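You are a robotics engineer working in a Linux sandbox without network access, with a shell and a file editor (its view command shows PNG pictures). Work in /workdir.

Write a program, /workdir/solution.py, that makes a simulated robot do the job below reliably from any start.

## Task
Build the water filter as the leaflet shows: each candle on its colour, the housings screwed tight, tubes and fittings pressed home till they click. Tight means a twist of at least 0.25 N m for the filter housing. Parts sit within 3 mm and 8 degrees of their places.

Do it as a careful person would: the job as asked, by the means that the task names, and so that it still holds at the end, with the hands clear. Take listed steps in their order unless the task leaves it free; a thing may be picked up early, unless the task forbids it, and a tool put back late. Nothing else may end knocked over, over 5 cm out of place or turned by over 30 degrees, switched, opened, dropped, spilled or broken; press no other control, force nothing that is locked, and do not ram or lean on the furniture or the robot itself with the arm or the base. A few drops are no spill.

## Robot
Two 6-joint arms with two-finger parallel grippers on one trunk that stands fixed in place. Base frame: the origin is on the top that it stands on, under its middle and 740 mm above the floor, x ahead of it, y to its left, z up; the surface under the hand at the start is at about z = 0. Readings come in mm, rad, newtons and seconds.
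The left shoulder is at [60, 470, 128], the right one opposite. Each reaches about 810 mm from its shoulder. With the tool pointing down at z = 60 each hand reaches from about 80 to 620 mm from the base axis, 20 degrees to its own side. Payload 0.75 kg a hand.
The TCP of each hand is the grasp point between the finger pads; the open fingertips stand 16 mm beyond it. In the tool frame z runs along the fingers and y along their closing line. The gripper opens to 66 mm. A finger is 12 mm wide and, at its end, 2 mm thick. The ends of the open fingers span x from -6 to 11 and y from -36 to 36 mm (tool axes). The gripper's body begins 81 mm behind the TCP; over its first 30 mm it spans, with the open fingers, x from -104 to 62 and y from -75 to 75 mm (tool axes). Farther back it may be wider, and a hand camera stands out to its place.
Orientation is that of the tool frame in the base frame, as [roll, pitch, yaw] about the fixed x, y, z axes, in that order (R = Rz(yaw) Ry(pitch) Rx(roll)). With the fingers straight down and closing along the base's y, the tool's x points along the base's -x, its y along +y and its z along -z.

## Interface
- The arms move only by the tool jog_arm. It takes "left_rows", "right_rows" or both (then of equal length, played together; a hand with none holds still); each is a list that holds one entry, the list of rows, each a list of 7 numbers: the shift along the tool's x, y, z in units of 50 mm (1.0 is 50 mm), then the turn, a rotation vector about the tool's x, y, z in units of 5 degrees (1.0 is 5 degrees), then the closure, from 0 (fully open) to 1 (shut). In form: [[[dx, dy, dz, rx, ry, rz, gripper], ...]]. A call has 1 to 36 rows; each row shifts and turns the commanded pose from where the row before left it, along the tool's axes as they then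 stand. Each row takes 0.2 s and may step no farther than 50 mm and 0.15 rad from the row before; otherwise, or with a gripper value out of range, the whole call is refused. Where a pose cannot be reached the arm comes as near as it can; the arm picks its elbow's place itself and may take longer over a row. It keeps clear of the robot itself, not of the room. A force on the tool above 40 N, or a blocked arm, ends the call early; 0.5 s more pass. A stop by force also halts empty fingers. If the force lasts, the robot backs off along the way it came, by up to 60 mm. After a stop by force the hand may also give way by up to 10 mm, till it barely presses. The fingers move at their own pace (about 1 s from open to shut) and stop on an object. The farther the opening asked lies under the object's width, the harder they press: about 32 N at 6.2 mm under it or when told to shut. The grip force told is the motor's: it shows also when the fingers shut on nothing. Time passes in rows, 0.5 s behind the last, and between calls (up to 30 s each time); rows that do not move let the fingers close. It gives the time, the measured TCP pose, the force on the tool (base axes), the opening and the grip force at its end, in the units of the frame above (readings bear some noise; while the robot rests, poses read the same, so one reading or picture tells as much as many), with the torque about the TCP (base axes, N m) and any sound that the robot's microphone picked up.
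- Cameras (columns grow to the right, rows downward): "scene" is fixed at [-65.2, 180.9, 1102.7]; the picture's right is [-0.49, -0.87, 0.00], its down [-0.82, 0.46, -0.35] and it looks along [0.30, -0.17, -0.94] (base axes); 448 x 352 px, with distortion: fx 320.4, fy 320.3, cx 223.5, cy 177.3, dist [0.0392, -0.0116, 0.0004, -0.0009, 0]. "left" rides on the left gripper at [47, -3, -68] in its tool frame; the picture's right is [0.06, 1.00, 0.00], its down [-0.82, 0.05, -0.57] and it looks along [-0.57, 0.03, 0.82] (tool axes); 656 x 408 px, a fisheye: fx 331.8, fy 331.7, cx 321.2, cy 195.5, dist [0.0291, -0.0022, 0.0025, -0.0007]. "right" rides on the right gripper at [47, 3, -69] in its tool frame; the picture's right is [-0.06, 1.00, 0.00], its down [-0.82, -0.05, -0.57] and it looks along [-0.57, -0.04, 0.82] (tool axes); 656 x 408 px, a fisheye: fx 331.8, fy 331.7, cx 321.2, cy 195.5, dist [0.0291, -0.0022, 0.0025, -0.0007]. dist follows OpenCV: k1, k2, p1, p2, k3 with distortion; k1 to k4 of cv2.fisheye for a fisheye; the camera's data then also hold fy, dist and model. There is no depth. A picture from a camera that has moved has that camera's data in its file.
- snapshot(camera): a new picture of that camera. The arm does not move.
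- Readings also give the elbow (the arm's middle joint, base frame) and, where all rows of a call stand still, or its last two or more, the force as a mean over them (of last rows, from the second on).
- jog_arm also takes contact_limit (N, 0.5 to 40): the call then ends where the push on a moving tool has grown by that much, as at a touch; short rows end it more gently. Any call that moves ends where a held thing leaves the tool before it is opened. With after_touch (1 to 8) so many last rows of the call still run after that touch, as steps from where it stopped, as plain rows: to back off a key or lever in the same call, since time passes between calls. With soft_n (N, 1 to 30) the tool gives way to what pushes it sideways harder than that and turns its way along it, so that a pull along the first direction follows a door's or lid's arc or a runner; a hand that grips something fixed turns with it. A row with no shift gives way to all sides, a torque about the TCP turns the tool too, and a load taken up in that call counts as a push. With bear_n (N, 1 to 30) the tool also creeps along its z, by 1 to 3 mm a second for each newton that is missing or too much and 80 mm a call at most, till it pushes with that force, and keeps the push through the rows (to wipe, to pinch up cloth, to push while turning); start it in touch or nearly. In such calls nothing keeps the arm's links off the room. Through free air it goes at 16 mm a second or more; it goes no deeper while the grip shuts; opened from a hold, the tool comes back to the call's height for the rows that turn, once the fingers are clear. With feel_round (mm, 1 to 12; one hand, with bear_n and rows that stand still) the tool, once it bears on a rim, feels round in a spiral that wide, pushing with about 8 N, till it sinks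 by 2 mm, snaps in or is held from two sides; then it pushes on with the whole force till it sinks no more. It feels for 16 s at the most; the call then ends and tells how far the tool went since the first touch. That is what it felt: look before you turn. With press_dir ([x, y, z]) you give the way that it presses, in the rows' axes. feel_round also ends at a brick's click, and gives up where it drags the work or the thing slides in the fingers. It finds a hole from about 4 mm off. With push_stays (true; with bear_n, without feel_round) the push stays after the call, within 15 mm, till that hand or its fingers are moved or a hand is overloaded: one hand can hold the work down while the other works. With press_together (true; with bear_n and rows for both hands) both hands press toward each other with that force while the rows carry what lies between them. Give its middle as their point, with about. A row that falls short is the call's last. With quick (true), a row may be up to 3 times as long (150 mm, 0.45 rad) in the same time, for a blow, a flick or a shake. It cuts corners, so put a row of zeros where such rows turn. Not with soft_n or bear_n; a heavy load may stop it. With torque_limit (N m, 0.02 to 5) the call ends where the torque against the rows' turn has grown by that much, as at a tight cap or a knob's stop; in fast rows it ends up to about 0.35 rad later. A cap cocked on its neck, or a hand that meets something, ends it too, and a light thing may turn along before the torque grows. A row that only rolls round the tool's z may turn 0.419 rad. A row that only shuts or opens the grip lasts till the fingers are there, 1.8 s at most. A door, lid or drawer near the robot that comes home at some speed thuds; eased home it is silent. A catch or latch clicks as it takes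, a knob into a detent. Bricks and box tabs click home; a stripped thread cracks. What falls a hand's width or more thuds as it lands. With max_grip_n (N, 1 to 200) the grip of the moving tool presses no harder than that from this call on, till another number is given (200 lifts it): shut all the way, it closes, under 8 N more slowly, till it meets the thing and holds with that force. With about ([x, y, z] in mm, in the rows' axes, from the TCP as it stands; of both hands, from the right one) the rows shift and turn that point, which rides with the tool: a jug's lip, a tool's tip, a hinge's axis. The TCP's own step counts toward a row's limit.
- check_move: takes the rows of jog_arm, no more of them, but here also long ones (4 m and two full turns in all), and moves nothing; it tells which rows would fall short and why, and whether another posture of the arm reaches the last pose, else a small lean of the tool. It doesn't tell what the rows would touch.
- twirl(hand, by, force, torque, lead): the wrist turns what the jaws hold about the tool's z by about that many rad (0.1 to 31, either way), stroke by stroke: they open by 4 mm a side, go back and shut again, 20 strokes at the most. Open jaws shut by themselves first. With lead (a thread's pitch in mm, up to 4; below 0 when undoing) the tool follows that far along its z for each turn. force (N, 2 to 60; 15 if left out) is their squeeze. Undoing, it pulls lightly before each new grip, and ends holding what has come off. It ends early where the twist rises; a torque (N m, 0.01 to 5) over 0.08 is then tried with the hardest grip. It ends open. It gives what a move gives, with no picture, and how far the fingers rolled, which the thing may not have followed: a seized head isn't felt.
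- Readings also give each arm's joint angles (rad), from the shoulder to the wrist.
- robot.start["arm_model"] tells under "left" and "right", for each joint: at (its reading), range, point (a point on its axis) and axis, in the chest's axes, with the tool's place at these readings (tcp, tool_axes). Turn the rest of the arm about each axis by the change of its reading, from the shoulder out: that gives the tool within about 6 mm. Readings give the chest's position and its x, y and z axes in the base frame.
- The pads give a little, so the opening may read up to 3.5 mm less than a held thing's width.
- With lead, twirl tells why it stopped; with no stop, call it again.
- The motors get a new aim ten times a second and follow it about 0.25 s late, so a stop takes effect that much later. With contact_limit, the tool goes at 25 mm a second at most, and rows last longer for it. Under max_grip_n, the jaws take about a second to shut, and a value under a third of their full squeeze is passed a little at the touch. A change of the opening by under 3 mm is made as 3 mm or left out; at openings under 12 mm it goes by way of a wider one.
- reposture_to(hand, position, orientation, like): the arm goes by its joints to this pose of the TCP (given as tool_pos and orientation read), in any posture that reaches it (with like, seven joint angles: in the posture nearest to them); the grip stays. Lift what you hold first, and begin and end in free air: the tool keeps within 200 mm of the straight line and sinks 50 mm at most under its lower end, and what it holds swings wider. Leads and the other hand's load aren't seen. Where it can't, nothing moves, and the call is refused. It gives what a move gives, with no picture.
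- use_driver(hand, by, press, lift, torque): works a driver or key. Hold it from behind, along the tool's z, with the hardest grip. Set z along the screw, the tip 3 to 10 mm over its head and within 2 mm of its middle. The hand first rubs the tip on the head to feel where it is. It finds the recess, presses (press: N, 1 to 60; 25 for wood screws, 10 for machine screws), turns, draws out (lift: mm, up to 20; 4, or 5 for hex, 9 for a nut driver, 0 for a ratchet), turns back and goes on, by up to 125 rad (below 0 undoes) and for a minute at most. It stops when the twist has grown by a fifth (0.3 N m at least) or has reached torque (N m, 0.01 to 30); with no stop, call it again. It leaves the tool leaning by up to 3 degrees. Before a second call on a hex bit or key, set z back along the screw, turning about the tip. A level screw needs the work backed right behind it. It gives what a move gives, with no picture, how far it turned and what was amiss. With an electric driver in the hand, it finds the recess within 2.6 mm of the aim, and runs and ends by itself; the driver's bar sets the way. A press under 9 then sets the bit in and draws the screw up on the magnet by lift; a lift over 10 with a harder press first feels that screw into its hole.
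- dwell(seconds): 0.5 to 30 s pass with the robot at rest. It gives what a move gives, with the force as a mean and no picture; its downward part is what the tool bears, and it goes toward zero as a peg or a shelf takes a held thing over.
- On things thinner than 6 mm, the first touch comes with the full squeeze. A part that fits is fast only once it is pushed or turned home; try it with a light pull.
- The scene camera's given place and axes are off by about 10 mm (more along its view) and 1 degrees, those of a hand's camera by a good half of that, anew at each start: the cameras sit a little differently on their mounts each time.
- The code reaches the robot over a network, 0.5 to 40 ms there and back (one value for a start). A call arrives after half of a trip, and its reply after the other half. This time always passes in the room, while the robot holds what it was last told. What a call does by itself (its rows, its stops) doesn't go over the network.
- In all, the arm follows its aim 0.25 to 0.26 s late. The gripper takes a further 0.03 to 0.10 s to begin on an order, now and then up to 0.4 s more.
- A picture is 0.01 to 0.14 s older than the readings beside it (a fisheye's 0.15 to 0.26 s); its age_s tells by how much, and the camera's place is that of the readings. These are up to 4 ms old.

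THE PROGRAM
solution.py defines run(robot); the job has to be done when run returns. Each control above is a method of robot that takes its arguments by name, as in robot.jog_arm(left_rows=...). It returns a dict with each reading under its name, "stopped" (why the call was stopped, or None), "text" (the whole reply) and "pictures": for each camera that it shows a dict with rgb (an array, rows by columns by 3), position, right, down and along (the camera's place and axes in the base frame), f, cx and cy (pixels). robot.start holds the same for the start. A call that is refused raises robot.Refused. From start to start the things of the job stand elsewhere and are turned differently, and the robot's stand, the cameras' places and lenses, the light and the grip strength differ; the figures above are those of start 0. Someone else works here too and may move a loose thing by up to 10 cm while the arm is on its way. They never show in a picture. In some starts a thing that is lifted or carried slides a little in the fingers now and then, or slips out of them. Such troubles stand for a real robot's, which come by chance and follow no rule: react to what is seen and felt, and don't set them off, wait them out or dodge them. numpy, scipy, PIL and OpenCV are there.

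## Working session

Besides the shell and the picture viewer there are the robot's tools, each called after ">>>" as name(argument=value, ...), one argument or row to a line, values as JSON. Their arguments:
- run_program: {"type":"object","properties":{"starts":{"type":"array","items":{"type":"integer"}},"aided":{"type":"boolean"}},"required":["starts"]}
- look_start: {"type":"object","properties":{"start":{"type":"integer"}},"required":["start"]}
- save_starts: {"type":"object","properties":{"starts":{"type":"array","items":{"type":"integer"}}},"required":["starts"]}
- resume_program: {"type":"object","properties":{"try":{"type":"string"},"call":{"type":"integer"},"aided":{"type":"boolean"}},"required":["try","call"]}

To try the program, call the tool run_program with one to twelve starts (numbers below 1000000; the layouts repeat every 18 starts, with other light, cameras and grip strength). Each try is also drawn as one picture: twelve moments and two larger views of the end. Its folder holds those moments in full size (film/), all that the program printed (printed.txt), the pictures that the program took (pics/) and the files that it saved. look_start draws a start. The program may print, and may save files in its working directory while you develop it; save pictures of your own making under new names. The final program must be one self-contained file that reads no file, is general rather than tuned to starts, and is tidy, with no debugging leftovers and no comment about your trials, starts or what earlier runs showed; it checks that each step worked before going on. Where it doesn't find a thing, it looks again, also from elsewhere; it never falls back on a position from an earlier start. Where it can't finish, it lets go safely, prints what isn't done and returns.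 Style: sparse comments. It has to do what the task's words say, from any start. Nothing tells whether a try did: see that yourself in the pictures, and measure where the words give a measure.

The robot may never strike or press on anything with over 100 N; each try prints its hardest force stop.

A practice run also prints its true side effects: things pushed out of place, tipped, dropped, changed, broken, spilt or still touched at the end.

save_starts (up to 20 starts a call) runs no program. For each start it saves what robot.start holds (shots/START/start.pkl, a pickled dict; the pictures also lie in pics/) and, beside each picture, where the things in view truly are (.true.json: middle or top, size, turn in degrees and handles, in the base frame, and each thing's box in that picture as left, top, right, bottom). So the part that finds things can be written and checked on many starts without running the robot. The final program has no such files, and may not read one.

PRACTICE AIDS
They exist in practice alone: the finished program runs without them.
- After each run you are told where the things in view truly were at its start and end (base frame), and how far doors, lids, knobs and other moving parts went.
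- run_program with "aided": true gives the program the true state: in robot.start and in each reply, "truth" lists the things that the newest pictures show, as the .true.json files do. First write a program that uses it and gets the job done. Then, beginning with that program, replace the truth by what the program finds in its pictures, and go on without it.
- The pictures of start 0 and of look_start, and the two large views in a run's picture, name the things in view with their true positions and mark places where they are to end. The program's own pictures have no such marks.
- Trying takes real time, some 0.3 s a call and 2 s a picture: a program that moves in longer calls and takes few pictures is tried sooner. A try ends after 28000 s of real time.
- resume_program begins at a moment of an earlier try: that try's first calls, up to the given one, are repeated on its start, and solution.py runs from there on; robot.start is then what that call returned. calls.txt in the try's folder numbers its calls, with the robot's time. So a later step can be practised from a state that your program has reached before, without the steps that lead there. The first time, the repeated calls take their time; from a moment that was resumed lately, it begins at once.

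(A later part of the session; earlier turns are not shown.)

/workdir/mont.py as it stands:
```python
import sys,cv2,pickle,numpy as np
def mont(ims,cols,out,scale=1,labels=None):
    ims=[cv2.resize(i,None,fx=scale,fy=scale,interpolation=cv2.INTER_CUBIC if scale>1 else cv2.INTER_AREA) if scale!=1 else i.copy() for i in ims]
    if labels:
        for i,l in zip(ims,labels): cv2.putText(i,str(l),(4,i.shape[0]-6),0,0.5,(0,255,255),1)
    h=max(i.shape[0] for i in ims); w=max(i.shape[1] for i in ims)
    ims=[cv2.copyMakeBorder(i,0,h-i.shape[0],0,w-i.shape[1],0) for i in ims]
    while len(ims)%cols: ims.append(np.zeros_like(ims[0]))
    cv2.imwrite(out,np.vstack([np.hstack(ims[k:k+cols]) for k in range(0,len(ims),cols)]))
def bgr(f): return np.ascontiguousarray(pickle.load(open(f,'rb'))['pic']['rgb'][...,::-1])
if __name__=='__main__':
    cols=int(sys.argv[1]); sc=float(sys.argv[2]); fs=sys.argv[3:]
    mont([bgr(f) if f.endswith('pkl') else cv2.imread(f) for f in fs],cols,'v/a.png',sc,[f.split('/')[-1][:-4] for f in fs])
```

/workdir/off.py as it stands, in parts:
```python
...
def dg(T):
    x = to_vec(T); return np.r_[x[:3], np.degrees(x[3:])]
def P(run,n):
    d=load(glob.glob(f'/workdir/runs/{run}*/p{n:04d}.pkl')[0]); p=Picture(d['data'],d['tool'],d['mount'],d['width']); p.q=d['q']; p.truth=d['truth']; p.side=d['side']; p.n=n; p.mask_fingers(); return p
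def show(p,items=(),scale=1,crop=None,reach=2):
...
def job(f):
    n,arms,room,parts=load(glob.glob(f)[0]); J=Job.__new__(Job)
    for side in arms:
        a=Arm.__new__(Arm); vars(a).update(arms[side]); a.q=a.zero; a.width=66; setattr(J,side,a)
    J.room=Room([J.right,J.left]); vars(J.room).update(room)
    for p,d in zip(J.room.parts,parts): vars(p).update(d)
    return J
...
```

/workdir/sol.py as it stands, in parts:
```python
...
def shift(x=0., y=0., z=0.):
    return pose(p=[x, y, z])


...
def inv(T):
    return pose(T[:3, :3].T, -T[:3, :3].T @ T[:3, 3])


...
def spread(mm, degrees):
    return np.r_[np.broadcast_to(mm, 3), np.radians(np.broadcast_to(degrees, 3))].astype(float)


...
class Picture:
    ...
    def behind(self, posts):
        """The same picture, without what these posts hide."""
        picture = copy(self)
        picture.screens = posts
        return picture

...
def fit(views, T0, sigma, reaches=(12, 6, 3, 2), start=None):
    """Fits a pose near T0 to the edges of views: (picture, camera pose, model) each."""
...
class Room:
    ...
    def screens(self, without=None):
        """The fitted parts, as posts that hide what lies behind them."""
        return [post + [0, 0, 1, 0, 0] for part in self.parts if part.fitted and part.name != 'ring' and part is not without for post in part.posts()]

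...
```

>>> run_program(
  starts=[0,1,2,4,6,7,8,9,10,11,13,14],
  aided=true,
)

```text
start 0: the program ran to its end; ended at 69 s after 61 calls; force stops 0; side effects: none; picture: runs/024_start0/film.png
truly, at the start (base frame, mm): sealing ring middle [234.0, -460.0, 18.0], turned -86.0 degrees; sediment candle middle [420.0, -96.0, 38.0], turned -89.0 degrees; candle bung middle [254.0, -550.0, 14.0], turned -95.0 degrees; sealing ring middle [322.0, -454.0, 18.0], turned -86.0 degrees; carbon candle middle [335.0, 37.0, 38.0], turned -95.0 degrees; candle bung middle [312.0, -555.0, 14.0], turned -95.0 degrees; sealing ring middle [409.0, -448.0, 18.0], turned -86.0 degrees; mineral candle middle [388.0, -42.0, 38.0], turned -81.0 degrees; candle bung middle [370.0, -560.0, 14.0], turned -95.0 degrees; filter housing middle [407.0, -197.0, 50.0], turned -83.0 degrees; filter housing middle [408.0, -273.0, 50.0], turned -85.0 degrees; filter housing middle [414.0, -374.0, 50.0], turned -91.0 degrees; link tube middle [216.0, 143.0, 32.0], turned -93.0 degrees; link tube middle [266.0, 140.0, 32.0], turned -93.0 degrees; inlet elbow middle [358.0, 118.0, 25.0], turned -93.0 degrees; pressure gauge middle [324.0, 162.0, 26.0], turned -93.0 degrees
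truly, at the end (base frame, mm): sealing ring middle [234.0, -460.0, 18.0], turned -86.0 degrees; sediment candle middle [420.0, -96.0, 38.0], turned -89.0 degrees; candle bung middle [254.0, -550.0, 14.0], turned -95.0 degrees; sealing ring middle [322.0, -454.0, 18.0], turned -86.0 degrees; carbon candle middle [335.0, 37.0, 38.0], turned -95.0 degrees; candle bung middle [312.0, -555.0, 14.0], turned -95.0 degrees; sealing ring middle [409.0, -448.0, 18.0], turned -86.0 degrees; mineral candle middle [388.0, -42.0, 38.0], turned -81.0 degrees; candle bung middle [370.0, -560.0, 14.0], turned -95.0 degrees; filter housing middle [407.0, -197.0, 50.0], turned -83.0 degrees; filter housing middle [408.0, -273.0, 50.0], turned -85.0 degrees; filter housing middle [414.0, -374.0, 50.0], turned -91.0 degrees; link tube middle [216.0, 143.0, 32.0], turned -93.0 degrees; link tube middle [266.0, 140.0, 32.0], turned -93.0 degrees; inlet elbow middle [358.0, 118.0, 25.0], turned -93.0 degrees; pressure gauge middle [324.0, 162.0, 26.0], turned -93.0 degrees

start 1: the program ran to its end; ended at 69 s after 61 calls; force stops 0; side effects: none; picture: runs/024_start1/film.png
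truly, at the start (base frame, mm): sealing ring middle [227.0, -451.0, 18.0], turned -86.0 degrees; sediment candle middle [394.0, -105.0, 38.0], turned -78.0 degrees; candle bung middle [177.0, -569.0, 14.0], turned -71.0 degrees; sealing ring middle [315.0, -445.0, 18.0], turned -86.0 degrees; carbon candle middle [457.0, -18.0, 38.0], turned -93.0 degrees; candle bung middle [232.0, -551.0, 14.0], turned -71.0 degrees; sealing ring middle [403.0, -438.0, 18.0], turned -86.0 degrees; mineral candle middle [373.0, -31.0, 38.0], turned -73.0 degrees; candle bung middle [287.0, -532.0, 14.0], turned -71.0 degrees; filter housing middle [425.0, -173.0, 50.0], turned -96.0 degrees; filter housing middle [394.0, -261.0, 50.0], turned -88.0 degrees; filter housing middle [442.0, -354.0, 50.0], turned -91.0 degrees; link tube middle [124.0, 121.0, 32.0], turned -92.0 degrees; link tube middle [174.0, 120.0, 32.0], turned -92.0 degrees; inlet elbow middle [266.0, 100.0, 25.0], turned -92.0 degrees; pressure gauge middle [231.0, 144.0, 26.0], turned -92.0 degrees
truly, at the end (base frame, mm): sealing ring middle [227.0, -451.0, 18.0], turned -86.0 degrees; sediment candle middle [394.0, -105.0, 38.0], turned -78.0 degrees; candle bung middle [177.0, -569.0, 14.0], turned -71.0 degrees; sealing ring middle [315.0, -445.0, 18.0], turned -86.0 degrees; carbon candle middle [457.0, -18.0, 38.0], turned -93.0 degrees; candle bung middle [232.0, -551.0, 14.0], turned -71.0 degrees; sealing ring middle [403.0, -438.0, 18.0], turned -86.0 degrees; mineral candle middle [373.0, -31.0, 38.0], turned -73.0 degrees; candle bung middle [287.0, -532.0, 14.0], turned -71.0 degrees; filter housing middle [425.0, -173.0, 50.0], turned -96.0 degrees; filter housing middle [394.0, -261.0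, 50.0], turned -88.0 degrees; filter housing middle [442.0, -354.0, 50.0], turned -91.0 degrees; link tube middle [124.0, 121.0, 32.0], turned -92.0 degrees; link tube middle [174.0, 120.0, 32.0], turned -92.0 degrees; inlet elbow middle [266.0, 100.0, 25.0], turned -92.0 degrees; pressure gauge middle [231.0, 144.0, 26.0], turned -92.0 degrees

start 2: the program ran to its end; ended at 72 s after 61 calls; force stops 0; side effects: none; picture: runs/024_start2/film.png
truly, at the start (base frame, mm): sealing ring middle [286.0, -446.0, 18.0], turned -87.0 degrees; sediment candle middle [396.0, -102.0, 38.0], turned -88.0 degrees; candle bung middle [189.0, -528.0, 14.0], turned -90.0 degrees; sealing ring middle [374.0, -441.0, 18.0], turned -87.0 degrees; carbon candle middle [379.0, 38.0, 38.0], turned -84.0 degrees; candle bung middle [247.0, -528.0, 14.0], turned -90.0 degrees; sealing ring middle [462.0, -437.0, 18.0], turned -87.0 degrees; mineral candle middle [372.0, -43.0, 38.0], turned -68.0 degrees; candle bung middle [305.0, -528.0, 14.0], turned -90.0 degrees; filter housing middle [396.0, -170.0, 50.0], turned -101.0 degrees; filter housing middle [400.0, -270.0, 50.0], turned -81.0 degrees; filter housing middle [397.0, -358.0, 50.0], turned -88.0 degrees; link tube middle [117.0, 96.0, 32.0], turned -97.0 degrees; link tube middle [166.0, 90.0, 32.0], turned -97.0 degrees; inlet elbow middle [257.0, 63.0, 25.0], turned -97.0 degrees; pressure gauge middle [226.0, 109.0, 26.0], turned -97.0 degrees
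truly, at the end (base frame, mm): sealing ring middle [286.0, -446.0, 18.0], turned -87.0 degrees; sediment candle middle [396.0, -102.0, 38.0], turned -88.0 degrees; candle bung middle [189.0, -528.0, 14.0], turned -90.0 degrees; sealing ring middle [374.0, -441.0, 18.0], turned -87.0 degrees; carbon candle middle [379.0, 38.0, 38.0], turned -84.0 degrees; candle bung middle [247.0, -528.0, 14.0], turned -90.0 degrees; sealing ring middle [462.0, -437.0, 18.0], turned -87.0 degrees; mineral candle middle [372.0, -43.0, 38.0], turned -68.0 degrees; candle bung middle [305.0, -528.0, 14.0], turned -90.0 degrees; filter housing middle [396.0, -170.0, 50.0], turned -101.0 degrees; filter housing middle [400.0, -270.0, 50.0], turned -81.0 degrees; filter housing middle [397.0, -358.0, 50.0], turned -88.0 degrees; link tube middle [117.0, 96.0, 32.0], turned -97.0 degrees; link tube middle [166.0, 90.0, 32.0], turned -97.0 degrees; inlet elbow middle [257.0, 63.0, 25.0], turned -97.0 degrees; pressure gauge middle [226.0, 109.0, 26.0], turned -97.0 degrees

start 4: the program ran to its end; ended at 72 s after 61 calls; force stops 0; side effects: none; picture: runs/024_start4/film.png
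truly, at the start (base frame, mm): sealing ring middle [240.0, -451.0, 18.0], turned -97.0 degrees; sediment candle middle [389.0, -117.0, 38.0], turned -97.0 degrees; candle bung middle [164.0, -557.0, 14.0], turned -94.0 degrees; sealing ring middle [328.0, -461.0, 18.0], turned -97.0 degrees; carbon candle middle [378.0, 23.0, 38.0], turned -95.0 degrees; candle bung middle [222.0, -562.0, 14.0], turned -94.0 degrees; sealing ring middle [415.0, -472.0, 18.0], turned -97.0 degrees; mineral candle middle [423.0, -37.0, 38.0], turned -102.0 degrees; candle bung middle [280.0, -566.0, 14.0], turned -94.0 degrees; filter housing middle [408.0, -197.0, 50.0], turned -85.0 degrees; filter housing middle [405.0, -275.0, 50.0], turned -98.0 degrees; filter housing middle [451.0, -357.0, 50.0], turned -88.0 degrees; link tube middle [231.0, 116.0, 32.0], turned -87.0 degrees; link tube middle [281.0, 119.0, 32.0], turned -87.0 degrees; inlet elbow middle [374.0, 107.0, 25.0], turned -87.0 degrees; pressure gauge middle [336.0, 148.0, 26.0], turned -87.0 degrees
truly, at the end (base frame, mm): sealing ring middle [240.0, -451.0, 18.0], turned -97.0 degrees; sediment candle middle [389.0, -117.0, 38.0], turned -97.0 degrees; candle bung middle [164.0, -557.0, 14.0], turned -94.0 degrees; sealing ring middle [328.0, -461.0, 18.0], turned -97.0 degrees; carbon candle middle [378.0, 23.0, 38.0], turned -95.0 degrees; candle bung middle [222.0, -562.0, 14.0], turned -94.0 degrees; sealing ring middle [415.0, -472.0, 18.0], turned -97.0 degrees; mineral candle middle [423.0, -37.0, 38.0], turned -102.0 degrees; candle bung middle [280.0, -566.0, 14.0], turned -94.0 degrees; filter housing middle [408.0, -197.0, 50.0], turned -85.0 degrees; filter housing middle [405.0, -275.0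, 50.0], turned -98.0 degrees; filter housing middle [451.0, -357.0, 50.0], turned -88.0 degrees; link tube middle [231.0, 116.0, 32.0], turned -87.0 degrees; link tube middle [281.0, 119.0, 32.0], turned -87.0 degrees; inlet elbow middle [374.0, 107.0, 25.0], turned -87.0 degrees; pressure gauge middle [336.0, 148.0, 26.0], turned -87.0 degrees

start 6: the program ran to its end; ended at 70 s after 61 calls; force stops 0; side effects: none; picture: runs/024_start6/film.png
truly, at the start (base frame, mm): sealing ring middle [277.0, -460.0, 18.0], turned -84.0 degrees; sediment candle middle [381.0, -113.0, 38.0], turned -82.0 degrees; candle bung middle [191.0, -537.0, 14.0], turned -84.0 degrees; sealing ring middle [365.0, -451.0, 18.0], turned -84.0 degrees; carbon candle middle [374.0, 44.0, 38.0], turned -123.0 degrees; candle bung middle [249.0, -531.0, 14.0], turned -84.0 degrees; sealing ring middle [453.0, -443.0, 18.0], turned -84.0 degrees; mineral candle middle [390.0, -42.0, 38.0], turned -73.0 degrees; candle bung middle [306.0, -525.0, 14.0], turned -84.0 degrees; filter housing middle [410.0, -183.0, 50.0], turned -83.0 degrees; filter housing middle [412.0, -263.0, 50.0], turned -90.0 degrees; filter housing middle [417.0, -367.0, 50.0], turned -79.0 degrees; link tube middle [84.0, 80.0, 32.0], turned -90.0 degrees; link tube middle [134.0, 79.0, 32.0], turned -90.0 degrees; inlet elbow middle [227.0, 62.0, 25.0], turned -90.0 degrees; pressure gauge middle [191.0, 104.0, 26.0], turned -90.0 degrees
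truly, at the end (base frame, mm): sealing ring middle [277.0, -460.0, 18.0], turned -84.0 degrees; sediment candle middle [381.0, -113.0, 38.0], turned -82.0 degrees; candle bung middle [191.0, -537.0, 14.0], turned -84.0 degrees; sealing ring middle [365.0, -451.0, 18.0], turned -84.0 degrees; carbon candle middle [374.0, 44.0, 38.0], turned -123.0 degrees; candle bung middle [249.0, -531.0, 14.0], turned -84.0 degrees; sealing ring middle [453.0, -443.0, 18.0], turned -84.0 degrees; mineral candle middle [390.0, -42.0, 38.0], turned -73.0 degrees; candle bung middle [306.0, -525.0, 14.0], turned -84.0 degrees; filter housing middle [410.0, -183.0, 50.0], turned -83.0 degrees; filter housing middle [412.0, -263.0, 50.0], turned -90.0 degrees; filter housing middle [417.0, -367.0, 50.0], turned -79.0 degrees; link tube middle [84.0, 80.0, 32.0], turned -90.0 degrees; link tube middle [134.0, 79.0, 32.0], turned -90.0 degrees; inlet elbow middle [227.0, 62.0, 25.0], turned -90.0 degrees; pressure gauge middle [191.0, 104.0, 26.0], turned -90.0 degrees

start 7: the program ran to its end; ended at 71 s after 61 calls; force stops 0; side effects: none; picture: runs/024_start7/film.png
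truly, at the start (base frame, mm): sealing ring middle [255.0, -472.0, 18.0], turned -94.0 degrees; sediment candle middle [434.0, -120.0, 38.0], turned -97.0 degrees; candle bung middle [235.0, -553.0, 14.0], turned -91.0 degrees; sealing ring middle [343.0, -479.0, 18.0], turned -94.0 degrees; carbon candle middle [416.0, 15.0, 38.0], turned -101.0 degrees; candle bung middle [293.0, -554.0, 14.0], turned -91.0 degrees; sealing ring middle [430.0, -485.0, 18.0], turned -94.0 degrees; mineral candle middle [420.0, -56.0, 38.0], turned -114.0 degrees; candle bung middle [351.0, -555.0, 14.0], turned -91.0 degrees; filter housing middle [431.0, -192.0, 50.0], turned -86.0 degrees; filter housing middle [428.0, -268.0, 50.0], turned -92.0 degrees; filter housing middle [404.0, -389.0, 50.0], turned -119.0 degrees; link tube middle [272.0, 102.0, 32.0], turned -88.0 degrees; link tube middle [322.0, 104.0, 32.0], turned -88.0 degrees; inlet elbow middle [416.0, 91.0, 25.0], turned -88.0 degrees; pressure gauge middle [378.0, 132.0, 26.0], turned -88.0 degrees
truly, at the end (base frame, mm): sealing ring middle [255.0, -472.0, 18.0], turned -94.0 degrees; sediment candle middle [434.0, -120.0, 38.0], turned -97.0 degrees; candle bung middle [235.0, -553.0, 14.0], turned -91.0 degrees; sealing ring middle [343.0, -479.0, 18.0], turned -94.0 degrees; carbon candle middle [416.0, 15.0, 38.0], turned -101.0 degrees; candle bung middle [293.0, -554.0, 14.0], turned -91.0 degrees; sealing ring middle [430.0, -485.0, 18.0], turned -94.0 degrees; mineral candle middle [420.0, -56.0, 38.0], turned -114.0 degrees; candle bung middle [351.0, -555.0, 14.0], turned -91.0 degrees; filter housing middle [431.0, -192.0, 50.0], turned -86.0 degrees; filter housing middle [428.0, -268.0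, 50.0], turned -92.0 degrees; filter housing middle [404.0, -389.0, 50.0], turned -119.0 degrees; link tube middle [272.0, 102.0, 32.0], turned -88.0 degrees; link tube middle [322.0, 104.0, 32.0], turned -88.0 degrees; inlet elbow middle [416.0, 91.0, 25.0], turned -88.0 degrees; pressure gauge middle [378.0, 132.0, 26.0], turned -88.0 degrees

start 8: the program ran to its end; ended at 70 s after 61 calls; force stops 0; side effects: none; picture: runs/024_start8/film.png
truly, at the start (base frame, mm): sealing ring middle [220.0, -461.0, 18.0], turned -91.0 degrees; sediment candle middle [408.0, -128.0, 38.0], turned -97.0 degrees; candle bung middle [168.0, -583.0, 14.0], turned -73.0 degrees; sealing ring middle [308.0, -462.0, 18.0], turned -91.0 degrees; carbon candle middle [391.0, 46.0, 38.0], turned -103.0 degrees; candle bung middle [224.0, -566.0, 14.0], turned -73.0 degrees; sealing ring middle [396.0, -464.0, 18.0], turned -91.0 degrees; mineral candle middle [415.0, -71.0, 38.0], turned -92.0 degrees; candle bung middle [279.0, -549.0, 14.0], turned -73.0 degrees; filter housing middle [401.0, -204.0, 50.0], turned -98.0 degrees; filter housing middle [404.0, -311.0, 50.0], turned -83.0 degrees; filter housing middle [404.0, -392.0, 50.0], turned -91.0 degrees; link tube middle [121.0, 56.0, 32.0], turned -71.0 degrees; link tube middle [168.0, 72.0, 32.0], turned -71.0 degrees; inlet elbow middle [261.0, 87.0, 25.0], turned -71.0 degrees; pressure gauge middle [214.0, 115.0, 26.0], turned -71.0 degrees
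truly, at the end (base frame, mm): sealing ring middle [220.0, -461.0, 18.0], turned -91.0 degrees; sediment candle middle [408.0, -128.0, 38.0], turned -97.0 degrees; candle bung middle [168.0, -583.0, 14.0], turned -73.0 degrees; sealing ring middle [308.0, -462.0, 18.0], turned -91.0 degrees; carbon candle middle [391.0, 46.0, 38.0], turned -103.0 degrees; candle bung middle [224.0, -566.0, 14.0], turned -73.0 degrees; sealing ring middle [396.0, -464.0, 18.0], turned -91.0 degrees; mineral candle middle [415.0, -71.0, 38.0], turned -92.0 degrees; candle bung middle [279.0, -549.0, 14.0], turned -73.0 degrees; filter housing middle [401.0, -204.0, 50.0], turned -98.0 degrees; filter housing middle [404.0, -311.0, 50.0], turned -83.0 degrees; filter housing middle [404.0, -392.0, 50.0], turned -91.0 degrees; link tube middle [121.0, 56.0, 32.0], turned -71.0 degrees; link tube middle [168.0, 72.0, 32.0], turned -71.0 degrees; inlet elbow middle [261.0, 87.0, 25.0], turned -71.0 degrees; pressure gauge middle [214.0, 115.0, 26.0], turned -71.0 degrees

start 9: the program ran to its end; ended at 73 s after 61 calls; force stops 0; side effects: none; picture: runs/024_start9/film.png
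truly, at the start (base frame, mm): sealing ring middle [198.0, -441.0, 18.0], turned -88.0 degrees; sediment candle middle [456.0, -116.0, 38.0], turned -92.0 degrees; candle bung middle [269.0, -547.0, 14.0], turned -81.0 degrees; sealing ring middle [286.0, -439.0, 18.0], turned -88.0 degrees; carbon candle middle [423.0, 31.0, 38.0], turned -100.0 degrees; candle bung middle [326.0, -538.0, 14.0], turned -81.0 degrees; sealing ring middle [374.0, -436.0, 18.0], turned -88.0 degrees; mineral candle middle [391.0, -33.0, 38.0], turned -78.0 degrees; candle bung middle [384.0, -529.0, 14.0], turned -81.0 degrees; filter housing middle [470.0, -181.0, 50.0], turned -85.0 degrees; filter housing middle [423.0, -264.0, 50.0], turned -84.0 degrees; filter housing middle [454.0, -375.0, 50.0], turned -86.0 degrees; link tube middle [214.0, 156.0, 32.0], turned -97.0 degrees; link tube middle [263.0, 149.0, 32.0], turned -97.0 degrees; inlet elbow middle [353.0, 121.0, 25.0], turned -97.0 degrees; pressure gauge middle [323.0, 167.0, 26.0], turned -97.0 degrees
truly, at the end (base frame, mm): sealing ring middle [198.0, -441.0, 18.0], turned -88.0 degrees; sediment candle middle [456.0, -116.0, 38.0], turned -92.0 degrees; candle bung middle [269.0, -547.0, 14.0], turned -81.0 degrees; sealing ring middle [286.0, -439.0, 18.0], turned -88.0 degrees; carbon candle middle [423.0, 31.0, 38.0], turned -100.0 degrees; candle bung middle [326.0, -538.0, 14.0], turned -81.0 degrees; sealing ring middle [374.0, -436.0, 18.0], turned -88.0 degrees; mineral candle middle [391.0, -33.0, 38.0], turned -78.0 degrees; candle bung middle [384.0, -529.0, 14.0], turned -81.0 degrees; filter housing middle [470.0, -181.0, 50.0], turned -85.0 degrees; filter housing middle [423.0, -264.0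, 50.0], turned -84.0 degrees; filter housing middle [454.0, -375.0, 50.0], turned -86.0 degrees; link tube middle [214.0, 156.0, 32.0], turned -97.0 degrees; link tube middle [263.0, 149.0, 32.0], turned -97.0 degrees; inlet elbow middle [353.0, 121.0, 25.0], turned -97.0 degrees; pressure gauge middle [323.0, 167.0, 26.0], turned -97.0 degrees

start 10: the program ran to its end; ended at 71 s after 61 calls; force stops 0; side effects: none; picture: runs/024_start10/film.png
truly, at the start (base frame, mm): sealing ring middle [273.0, -441.0, 18.0], turned -93.0 degrees; sediment candle middle [376.0, -103.0, 38.0], turned -91.0 degrees; candle bung middle [176.0, -562.0, 14.0], turned -88.0 degrees; sealing ring middle [361.0, -446.0, 18.0], turned -93.0 degrees; carbon candle middle [384.0, -26.0, 38.0], turned -68.0 degrees; candle bung middle [234.0, -560.0, 14.0], turned -88.0 degrees; sealing ring middle [449.0, -451.0, 18.0], turned -93.0 degrees; mineral candle middle [449.0, -76.0, 38.0], turned -82.0 degrees; candle bung middle [292.0, -558.0, 14.0], turned -88.0 degrees; filter housing middle [403.0, -174.0, 50.0], turned -74.0 degrees; filter housing middle [415.0, -267.0, 50.0], turned -91.0 degrees; filter housing middle [424.0, -349.0, 50.0], turned -82.0 degrees; link tube middle [294.0, 125.0, 32.0], turned -75.0 degrees; link tube middle [342.0, 138.0, 32.0], turned -75.0 degrees; inlet elbow middle [437.0, 146.0, 25.0], turned -75.0 degrees; pressure gauge middle [391.0, 177.0, 26.0], turned -75.0 degrees
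truly, at the end (base frame, mm): sealing ring middle [273.0, -441.0, 18.0], turned -93.0 degrees; sediment candle middle [376.0, -103.0, 38.0], turned -91.0 degrees; candle bung middle [176.0, -562.0, 14.0], turned -88.0 degrees; sealing ring middle [361.0, -446.0, 18.0], turned -93.0 degrees; carbon candle middle [384.0, -26.0, 38.0], turned -68.0 degrees; candle bung middle [234.0, -560.0, 14.0], turned -88.0 degrees; sealing ring middle [449.0, -451.0, 18.0], turned -93.0 degrees; mineral candle middle [449.0, -76.0, 38.0], turned -82.0 degrees; candle bung middle [292.0, -558.0, 14.0], turned -88.0 degrees; filter housing middle [403.0, -174.0, 50.0], turned -74.0 degrees; filter housing middle [415.0, -267.0, 50.0], turned -91.0 degrees; filter housing middle [424.0, -349.0, 50.0], turned -82.0 degrees; link tube middle [294.0, 125.0, 32.0], turned -75.0 degrees; link tube middle [342.0, 138.0, 32.0], turned -75.0 degrees; inlet elbow middle [437.0, 146.0, 25.0], turned -75.0 degrees; pressure gauge middle [391.0, 177.0, 26.0], turned -75.0 degrees

start 11: the program ran to its end; ended at 72 s after 61 calls; force stops 0; side effects: none; picture: runs/024_start11/film.png
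truly, at the start (base frame, mm): sealing ring middle [240.0, -486.0, 18.0], turned -89.0 degrees; sediment candle middle [408.0, -134.0, 38.0], turned -90.0 degrees; candle bung middle [245.0, -592.0, 14.0], turned -73.0 degrees; sealing ring middle [328.0, -484.0, 18.0], turned -89.0 degrees; carbon candle middle [451.0, 17.0, 38.0], turned -80.0 degrees; candle bung middle [301.0, -575.0, 14.0], turned -73.0 degrees; sealing ring middle [416.0, -482.0, 18.0], turned -89.0 degrees; mineral candle middle [418.0, -57.0, 38.0], turned -98.0 degrees; candle bung middle [356.0, -559.0, 14.0], turned -73.0 degrees; filter housing middle [418.0, -217.0, 50.0], turned -81.0 degrees; filter housing middle [419.0, -302.0, 50.0], turned -75.0 degrees; filter housing middle [395.0, -400.0, 50.0], turned -87.0 degrees; link tube middle [230.0, 117.0, 32.0], turned -87.0 degrees; link tube middle [280.0, 120.0, 32.0], turned -87.0 degrees; inlet elbow middle [373.0, 109.0, 25.0], turned -87.0 degrees; pressure gauge middle [335.0, 149.0, 26.0], turned -87.0 degrees
truly, at the end (base frame, mm): sealing ring middle [240.0, -486.0, 18.0], turned -89.0 degrees; sediment candle middle [408.0, -134.0, 38.0], turned -90.0 degrees; candle bung middle [245.0, -592.0, 14.0], turned -73.0 degrees; sealing ring middle [328.0, -484.0, 18.0], turned -89.0 degrees; carbon candle middle [451.0, 17.0, 38.0], turned -80.0 degrees; candle bung middle [301.0, -575.0, 14.0], turned -73.0 degrees; sealing ring middle [416.0, -482.0, 18.0], turned -89.0 degrees; mineral candle middle [418.0, -57.0, 38.0], turned -98.0 degrees; candle bung middle [356.0, -559.0, 14.0], turned -73.0 degrees; filter housing middle [418.0, -217.0, 50.0], turned -81.0 degrees; filter housing middle [419.0, -302.0, 50.0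], turned -75.0 degrees; filter housing middle [395.0, -400.0, 50.0], turned -87.0 degrees; link tube middle [230.0, 117.0, 32.0], turned -87.0 degrees; link tube middle [280.0, 120.0, 32.0], turned -87.0 degrees; inlet elbow middle [373.0, 109.0, 25.0], turned -87.0 degrees; pressure gauge middle [335.0, 149.0, 26.0], turned -87.0 degrees

start 13: the program ran to its end; ended at 72 s after 61 calls; force stops 0; side effects: none; picture: runs/024_start13/film.png
truly, at the start (base frame, mm): sealing ring middle [207.0, -471.0, 18.0], turned -91.0 degrees; sediment candle middle [385.0, -99.0, 38.0], turned -98.0 degrees; candle bung middle [195.0, -581.0, 14.0], turned -87.0 degrees; sealing ring middle [295.0, -472.0, 18.0], turned -91.0 degrees; carbon candle middle [456.0, -93.0, 38.0], turned -85.0 degrees; candle bung middle [253.0, -577.0, 14.0], turned -87.0 degrees; sealing ring middle [383.0, -473.0, 18.0], turned -91.0 degrees; mineral candle middle [391.0, -39.0, 38.0], turned -90.0 degrees; candle bung middle [311.0, -574.0, 14.0], turned -87.0 degrees; filter housing middle [419.0, -181.0, 50.0], turned -84.0 degrees; filter housing middle [397.0, -263.0, 50.0], turned -87.0 degrees; filter housing middle [444.0, -358.0, 50.0], turned -117.0 degrees; link tube middle [244.0, 128.0, 32.0], turned -95.0 degrees; link tube middle [294.0, 124.0, 32.0], turned -95.0 degrees; inlet elbow middle [385.0, 100.0, 25.0], turned -95.0 degrees; pressure gauge middle [353.0, 145.0, 26.0], turned -95.0 degrees
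truly, at the end (base frame, mm): sealing ring middle [207.0, -471.0, 18.0], turned -91.0 degrees; sediment candle middle [385.0, -99.0, 38.0], turned -98.0 degrees; candle bung middle [195.0, -581.0, 14.0], turned -87.0 degrees; sealing ring middle [295.0, -472.0, 18.0], turned -91.0 degrees; carbon candle middle [456.0, -93.0, 38.0], turned -85.0 degrees; candle bung middle [253.0, -577.0, 14.0], turned -87.0 degrees; sealing ring middle [383.0, -473.0, 18.0], turned -91.0 degrees; mineral candle middle [391.0, -39.0, 38.0], turned -90.0 degrees; candle bung middle [311.0, -574.0, 14.0], turned -87.0 degrees; filter housing middle [419.0, -181.0, 50.0], turned -84.0 degrees; filter housing middle [397.0, -263.0, 50.0], turned -87.0 degrees; filter housing middle [444.0, -358.0, 50.0], turned -117.0 degrees; link tube middle [244.0, 128.0, 32.0], turned -95.0 degrees; link tube middle [294.0, 124.0, 32.0], turned -95.0 degrees; inlet elbow middle [385.0, 100.0, 25.0], turned -95.0 degrees; pressure gauge middle [353.0, 145.0, 26.0], turned -95.0 degrees

start 14: the program ran to its end; ended at 71 s after 61 calls; force stops 0; side effects: none; picture: runs/024_start14/film.png
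truly, at the start (base frame, mm): sealing ring middle [361.0, -456.0, 18.0], turned -86.0 degrees; sediment candle middle [405.0, -112.0, 38.0], turned -89.0 degrees; candle bung middle [199.0, -556.0, 14.0], turned -90.0 degrees; sealing ring middle [448.0, -449.0, 18.0], turned -86.0 degrees; carbon candle middle [446.0, -37.0, 38.0], turned -56.0 degrees; candle bung middle [257.0, -556.0, 14.0], turned -90.0 degrees; sealing ring middle [536.0, -443.0, 18.0], turned -86.0 degrees; mineral candle middle [460.0, -101.0, 38.0], turned -77.0 degrees; candle bung middle [315.0, -557.0, 14.0], turned -90.0 degrees; filter housing middle [412.0, -184.0, 50.0], turned -108.0 degrees; filter housing middle [436.0, -280.0, 50.0], turned -101.0 degrees; filter housing middle [440.0, -359.0, 50.0], turned -89.0 degrees; link tube middle [122.0, 101.0, 32.0], turned -95.0 degrees; link tube middle [171.0, 96.0, 32.0], turned -95.0 degrees; inlet elbow middle [263.0, 72.0, 25.0], turned -95.0 degrees; pressure gauge middle [230.0, 117.0, 26.0], turned -95.0 degrees
truly, at the end (base frame, mm): sealing ring middle [361.0, -456.0, 18.0], turned -86.0 degrees; sediment candle middle [405.0, -112.0, 38.0], turned -89.0 degrees; candle bung middle [199.0, -556.0, 14.0], turned -90.0 degrees; sealing ring middle [448.0, -449.0, 18.0], turned -86.0 degrees; carbon candle middle [446.0, -37.0, 38.0], turned -56.0 degrees; candle bung middle [257.0, -556.0, 14.0], turned -90.0 degrees; sealing ring middle [536.0, -443.0, 18.0], turned -86.0 degrees; mineral candle middle [460.0, -101.0, 38.0], turned -77.0 degrees; candle bung middle [315.0, -557.0, 14.0], turned -90.0 degrees; filter housing middle [412.0, -184.0, 50.0], turned -108.0 degrees; filter housing middle [436.0, -280.0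, 50.0], turned -101.0 degrees; filter housing middle [440.0, -359.0, 50.0], turned -89.0 degrees; link tube middle [122.0, 101.0, 32.0], turned -95.0 degrees; link tube middle [171.0, 96.0, 32.0], turned -95.0 degrees; inlet elbow middle [263.0, 72.0, 25.0], turned -95.0 degrees; pressure gauge middle [230.0, 117.0, 26.0], turned -95.0 degrees
```

```bash
cd /workdir; for d in runs/024_*; do echo $d $(grep -h "^head\|#\|^knob" $d/log.txt | tr -s ' ' | cut -c1-170); done
```

```text
runs/024_start0 head [ 312.94 -169.71 0. 0. 0. 2.59] wall [ 251.5 -611.6 0. 0. 0. -88. ] missing [] knob [ 513.84 -436.86 -0.61 -0.04 0.06 9.38]
runs/024_start1 head [ 279.49 -172.54 0. 0. 0. 3.19] wall [ 331.11 -606.38 0. 0. 0. -86. ] missing [] knob [ 393.81 -564.51 -0.02 0.06 -0.06 -6.74]
runs/024_start10 head [ 319.84 -176.56 0. 0. 0. 2.67] wall [ 254.77 -619.52 0. 0. 0. -87. ] missing [] knob [ 413.42 -567.03 -0.43 -0.01 -0.05 -6.65]
runs/024_start11 head [ 297.29 -196.09 0. 0. 0. 1.35] wall [ 237.14 -635.96 0. 0. 0. -89. ] missing [] knob [ 476.49 -576.83 -0.32 0.03 -0.03 -6.18]
runs/024_start13 head [ 297.88 -189.5 0. 0. 0. 0.57] wall [ 250.99 -627.72 0. 0. 0. -89. ] missing ['black candle', 'housing'] knob [ 482.47 -566.7 -0.28 0.01 -0.03 -5.39]
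runs/024_start14 head [ 311.73 -162.86 0. 0. 0. 2.96] wall [ 354.01 -602.3 0. 0. 0. -87. ] missing [] knob [ 387.05 -522.85 -0.92 0.01 0.12 9.36]
runs/024_start2 head [ 296.37 -164.29 0. 0. 0. 2.25] wall [ 254.14 -607.53 0. 0. 0. -87. ] missing [] knob [ 376.06 -539.33 -0.45 -0.03 0.04 8.18]
runs/024_start4 head [ 300.76 -170.43 0. 0. 0. 0.68] wall [ 348.7 -610.01 0. 0. 0. -89. ] missing ['bung'] knob [ 508.73 -444.91 -0.66 -0.02 0.03 10.78]
runs/024_start6 head [ 300.79 -168.63 0. 0. 0. 4.62] wall [ 343.98 -604.32 0. 0. 0. -85. ] missing ['tube'] knob [ 511.16 -501.6 -0.81 -0.01 0.05 10.93]
runs/024_start7 head [ 313.8 -185.23 0. 0. 0. -1.29] wall [ 261.14 -624.65 0. -0. -0. -91. ] missing ['knob']
runs/024_start8 head [ 311.91 -189.09 0. 0. 0. -0.94] wall [ 247.07 -628.41 0. -0. -0. -91. ] missing [] knob [ 475.99 -496.78 -0.64 -0.05 0.08 8.84]
runs/024_start9 head [ 321.55 -171.86 0. 0. 0. 1.75] wall [ 365.57 -611.61 0. 0. 0. -88. ] missing [] knob [ 554.99 -478.44 -0.83 -0.02 0.05 11.31]
```

```bash
cd /workdir; cat > /tmp/a.py <<'E'
import sys; sys.path.insert(0,'/workdir')
from off import *
J=job('runs/021_start5/s0666.pkl'); p=P('021_start5',687)
pb=p.behind(J.room.screens())
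f=fit([(pb,pb.camera,head_model)],J.room.head,spread((3,3,1),(.15,.15,.5)),(14,8,5,3,2)); print(f.hits,f.tried,dg(inv(J.room.head)@f.T))
items=[(f.T,head_model)]
im=show(pb,items,2)
p2=P('021_start5',676); t=[x for x in J.room.parts if x.name=='tube']
mont([im[:560,200:1200],show(p,[(f.T@shift(0,y,34),housing_model) for y in (0,-90)],2)[:560,:1000]],1,'v/a.png')
E
python3 /tmp/a.py
```

```text
20 46 [-0.48  0.97  0.34  0.1   0.01  0.07]
```

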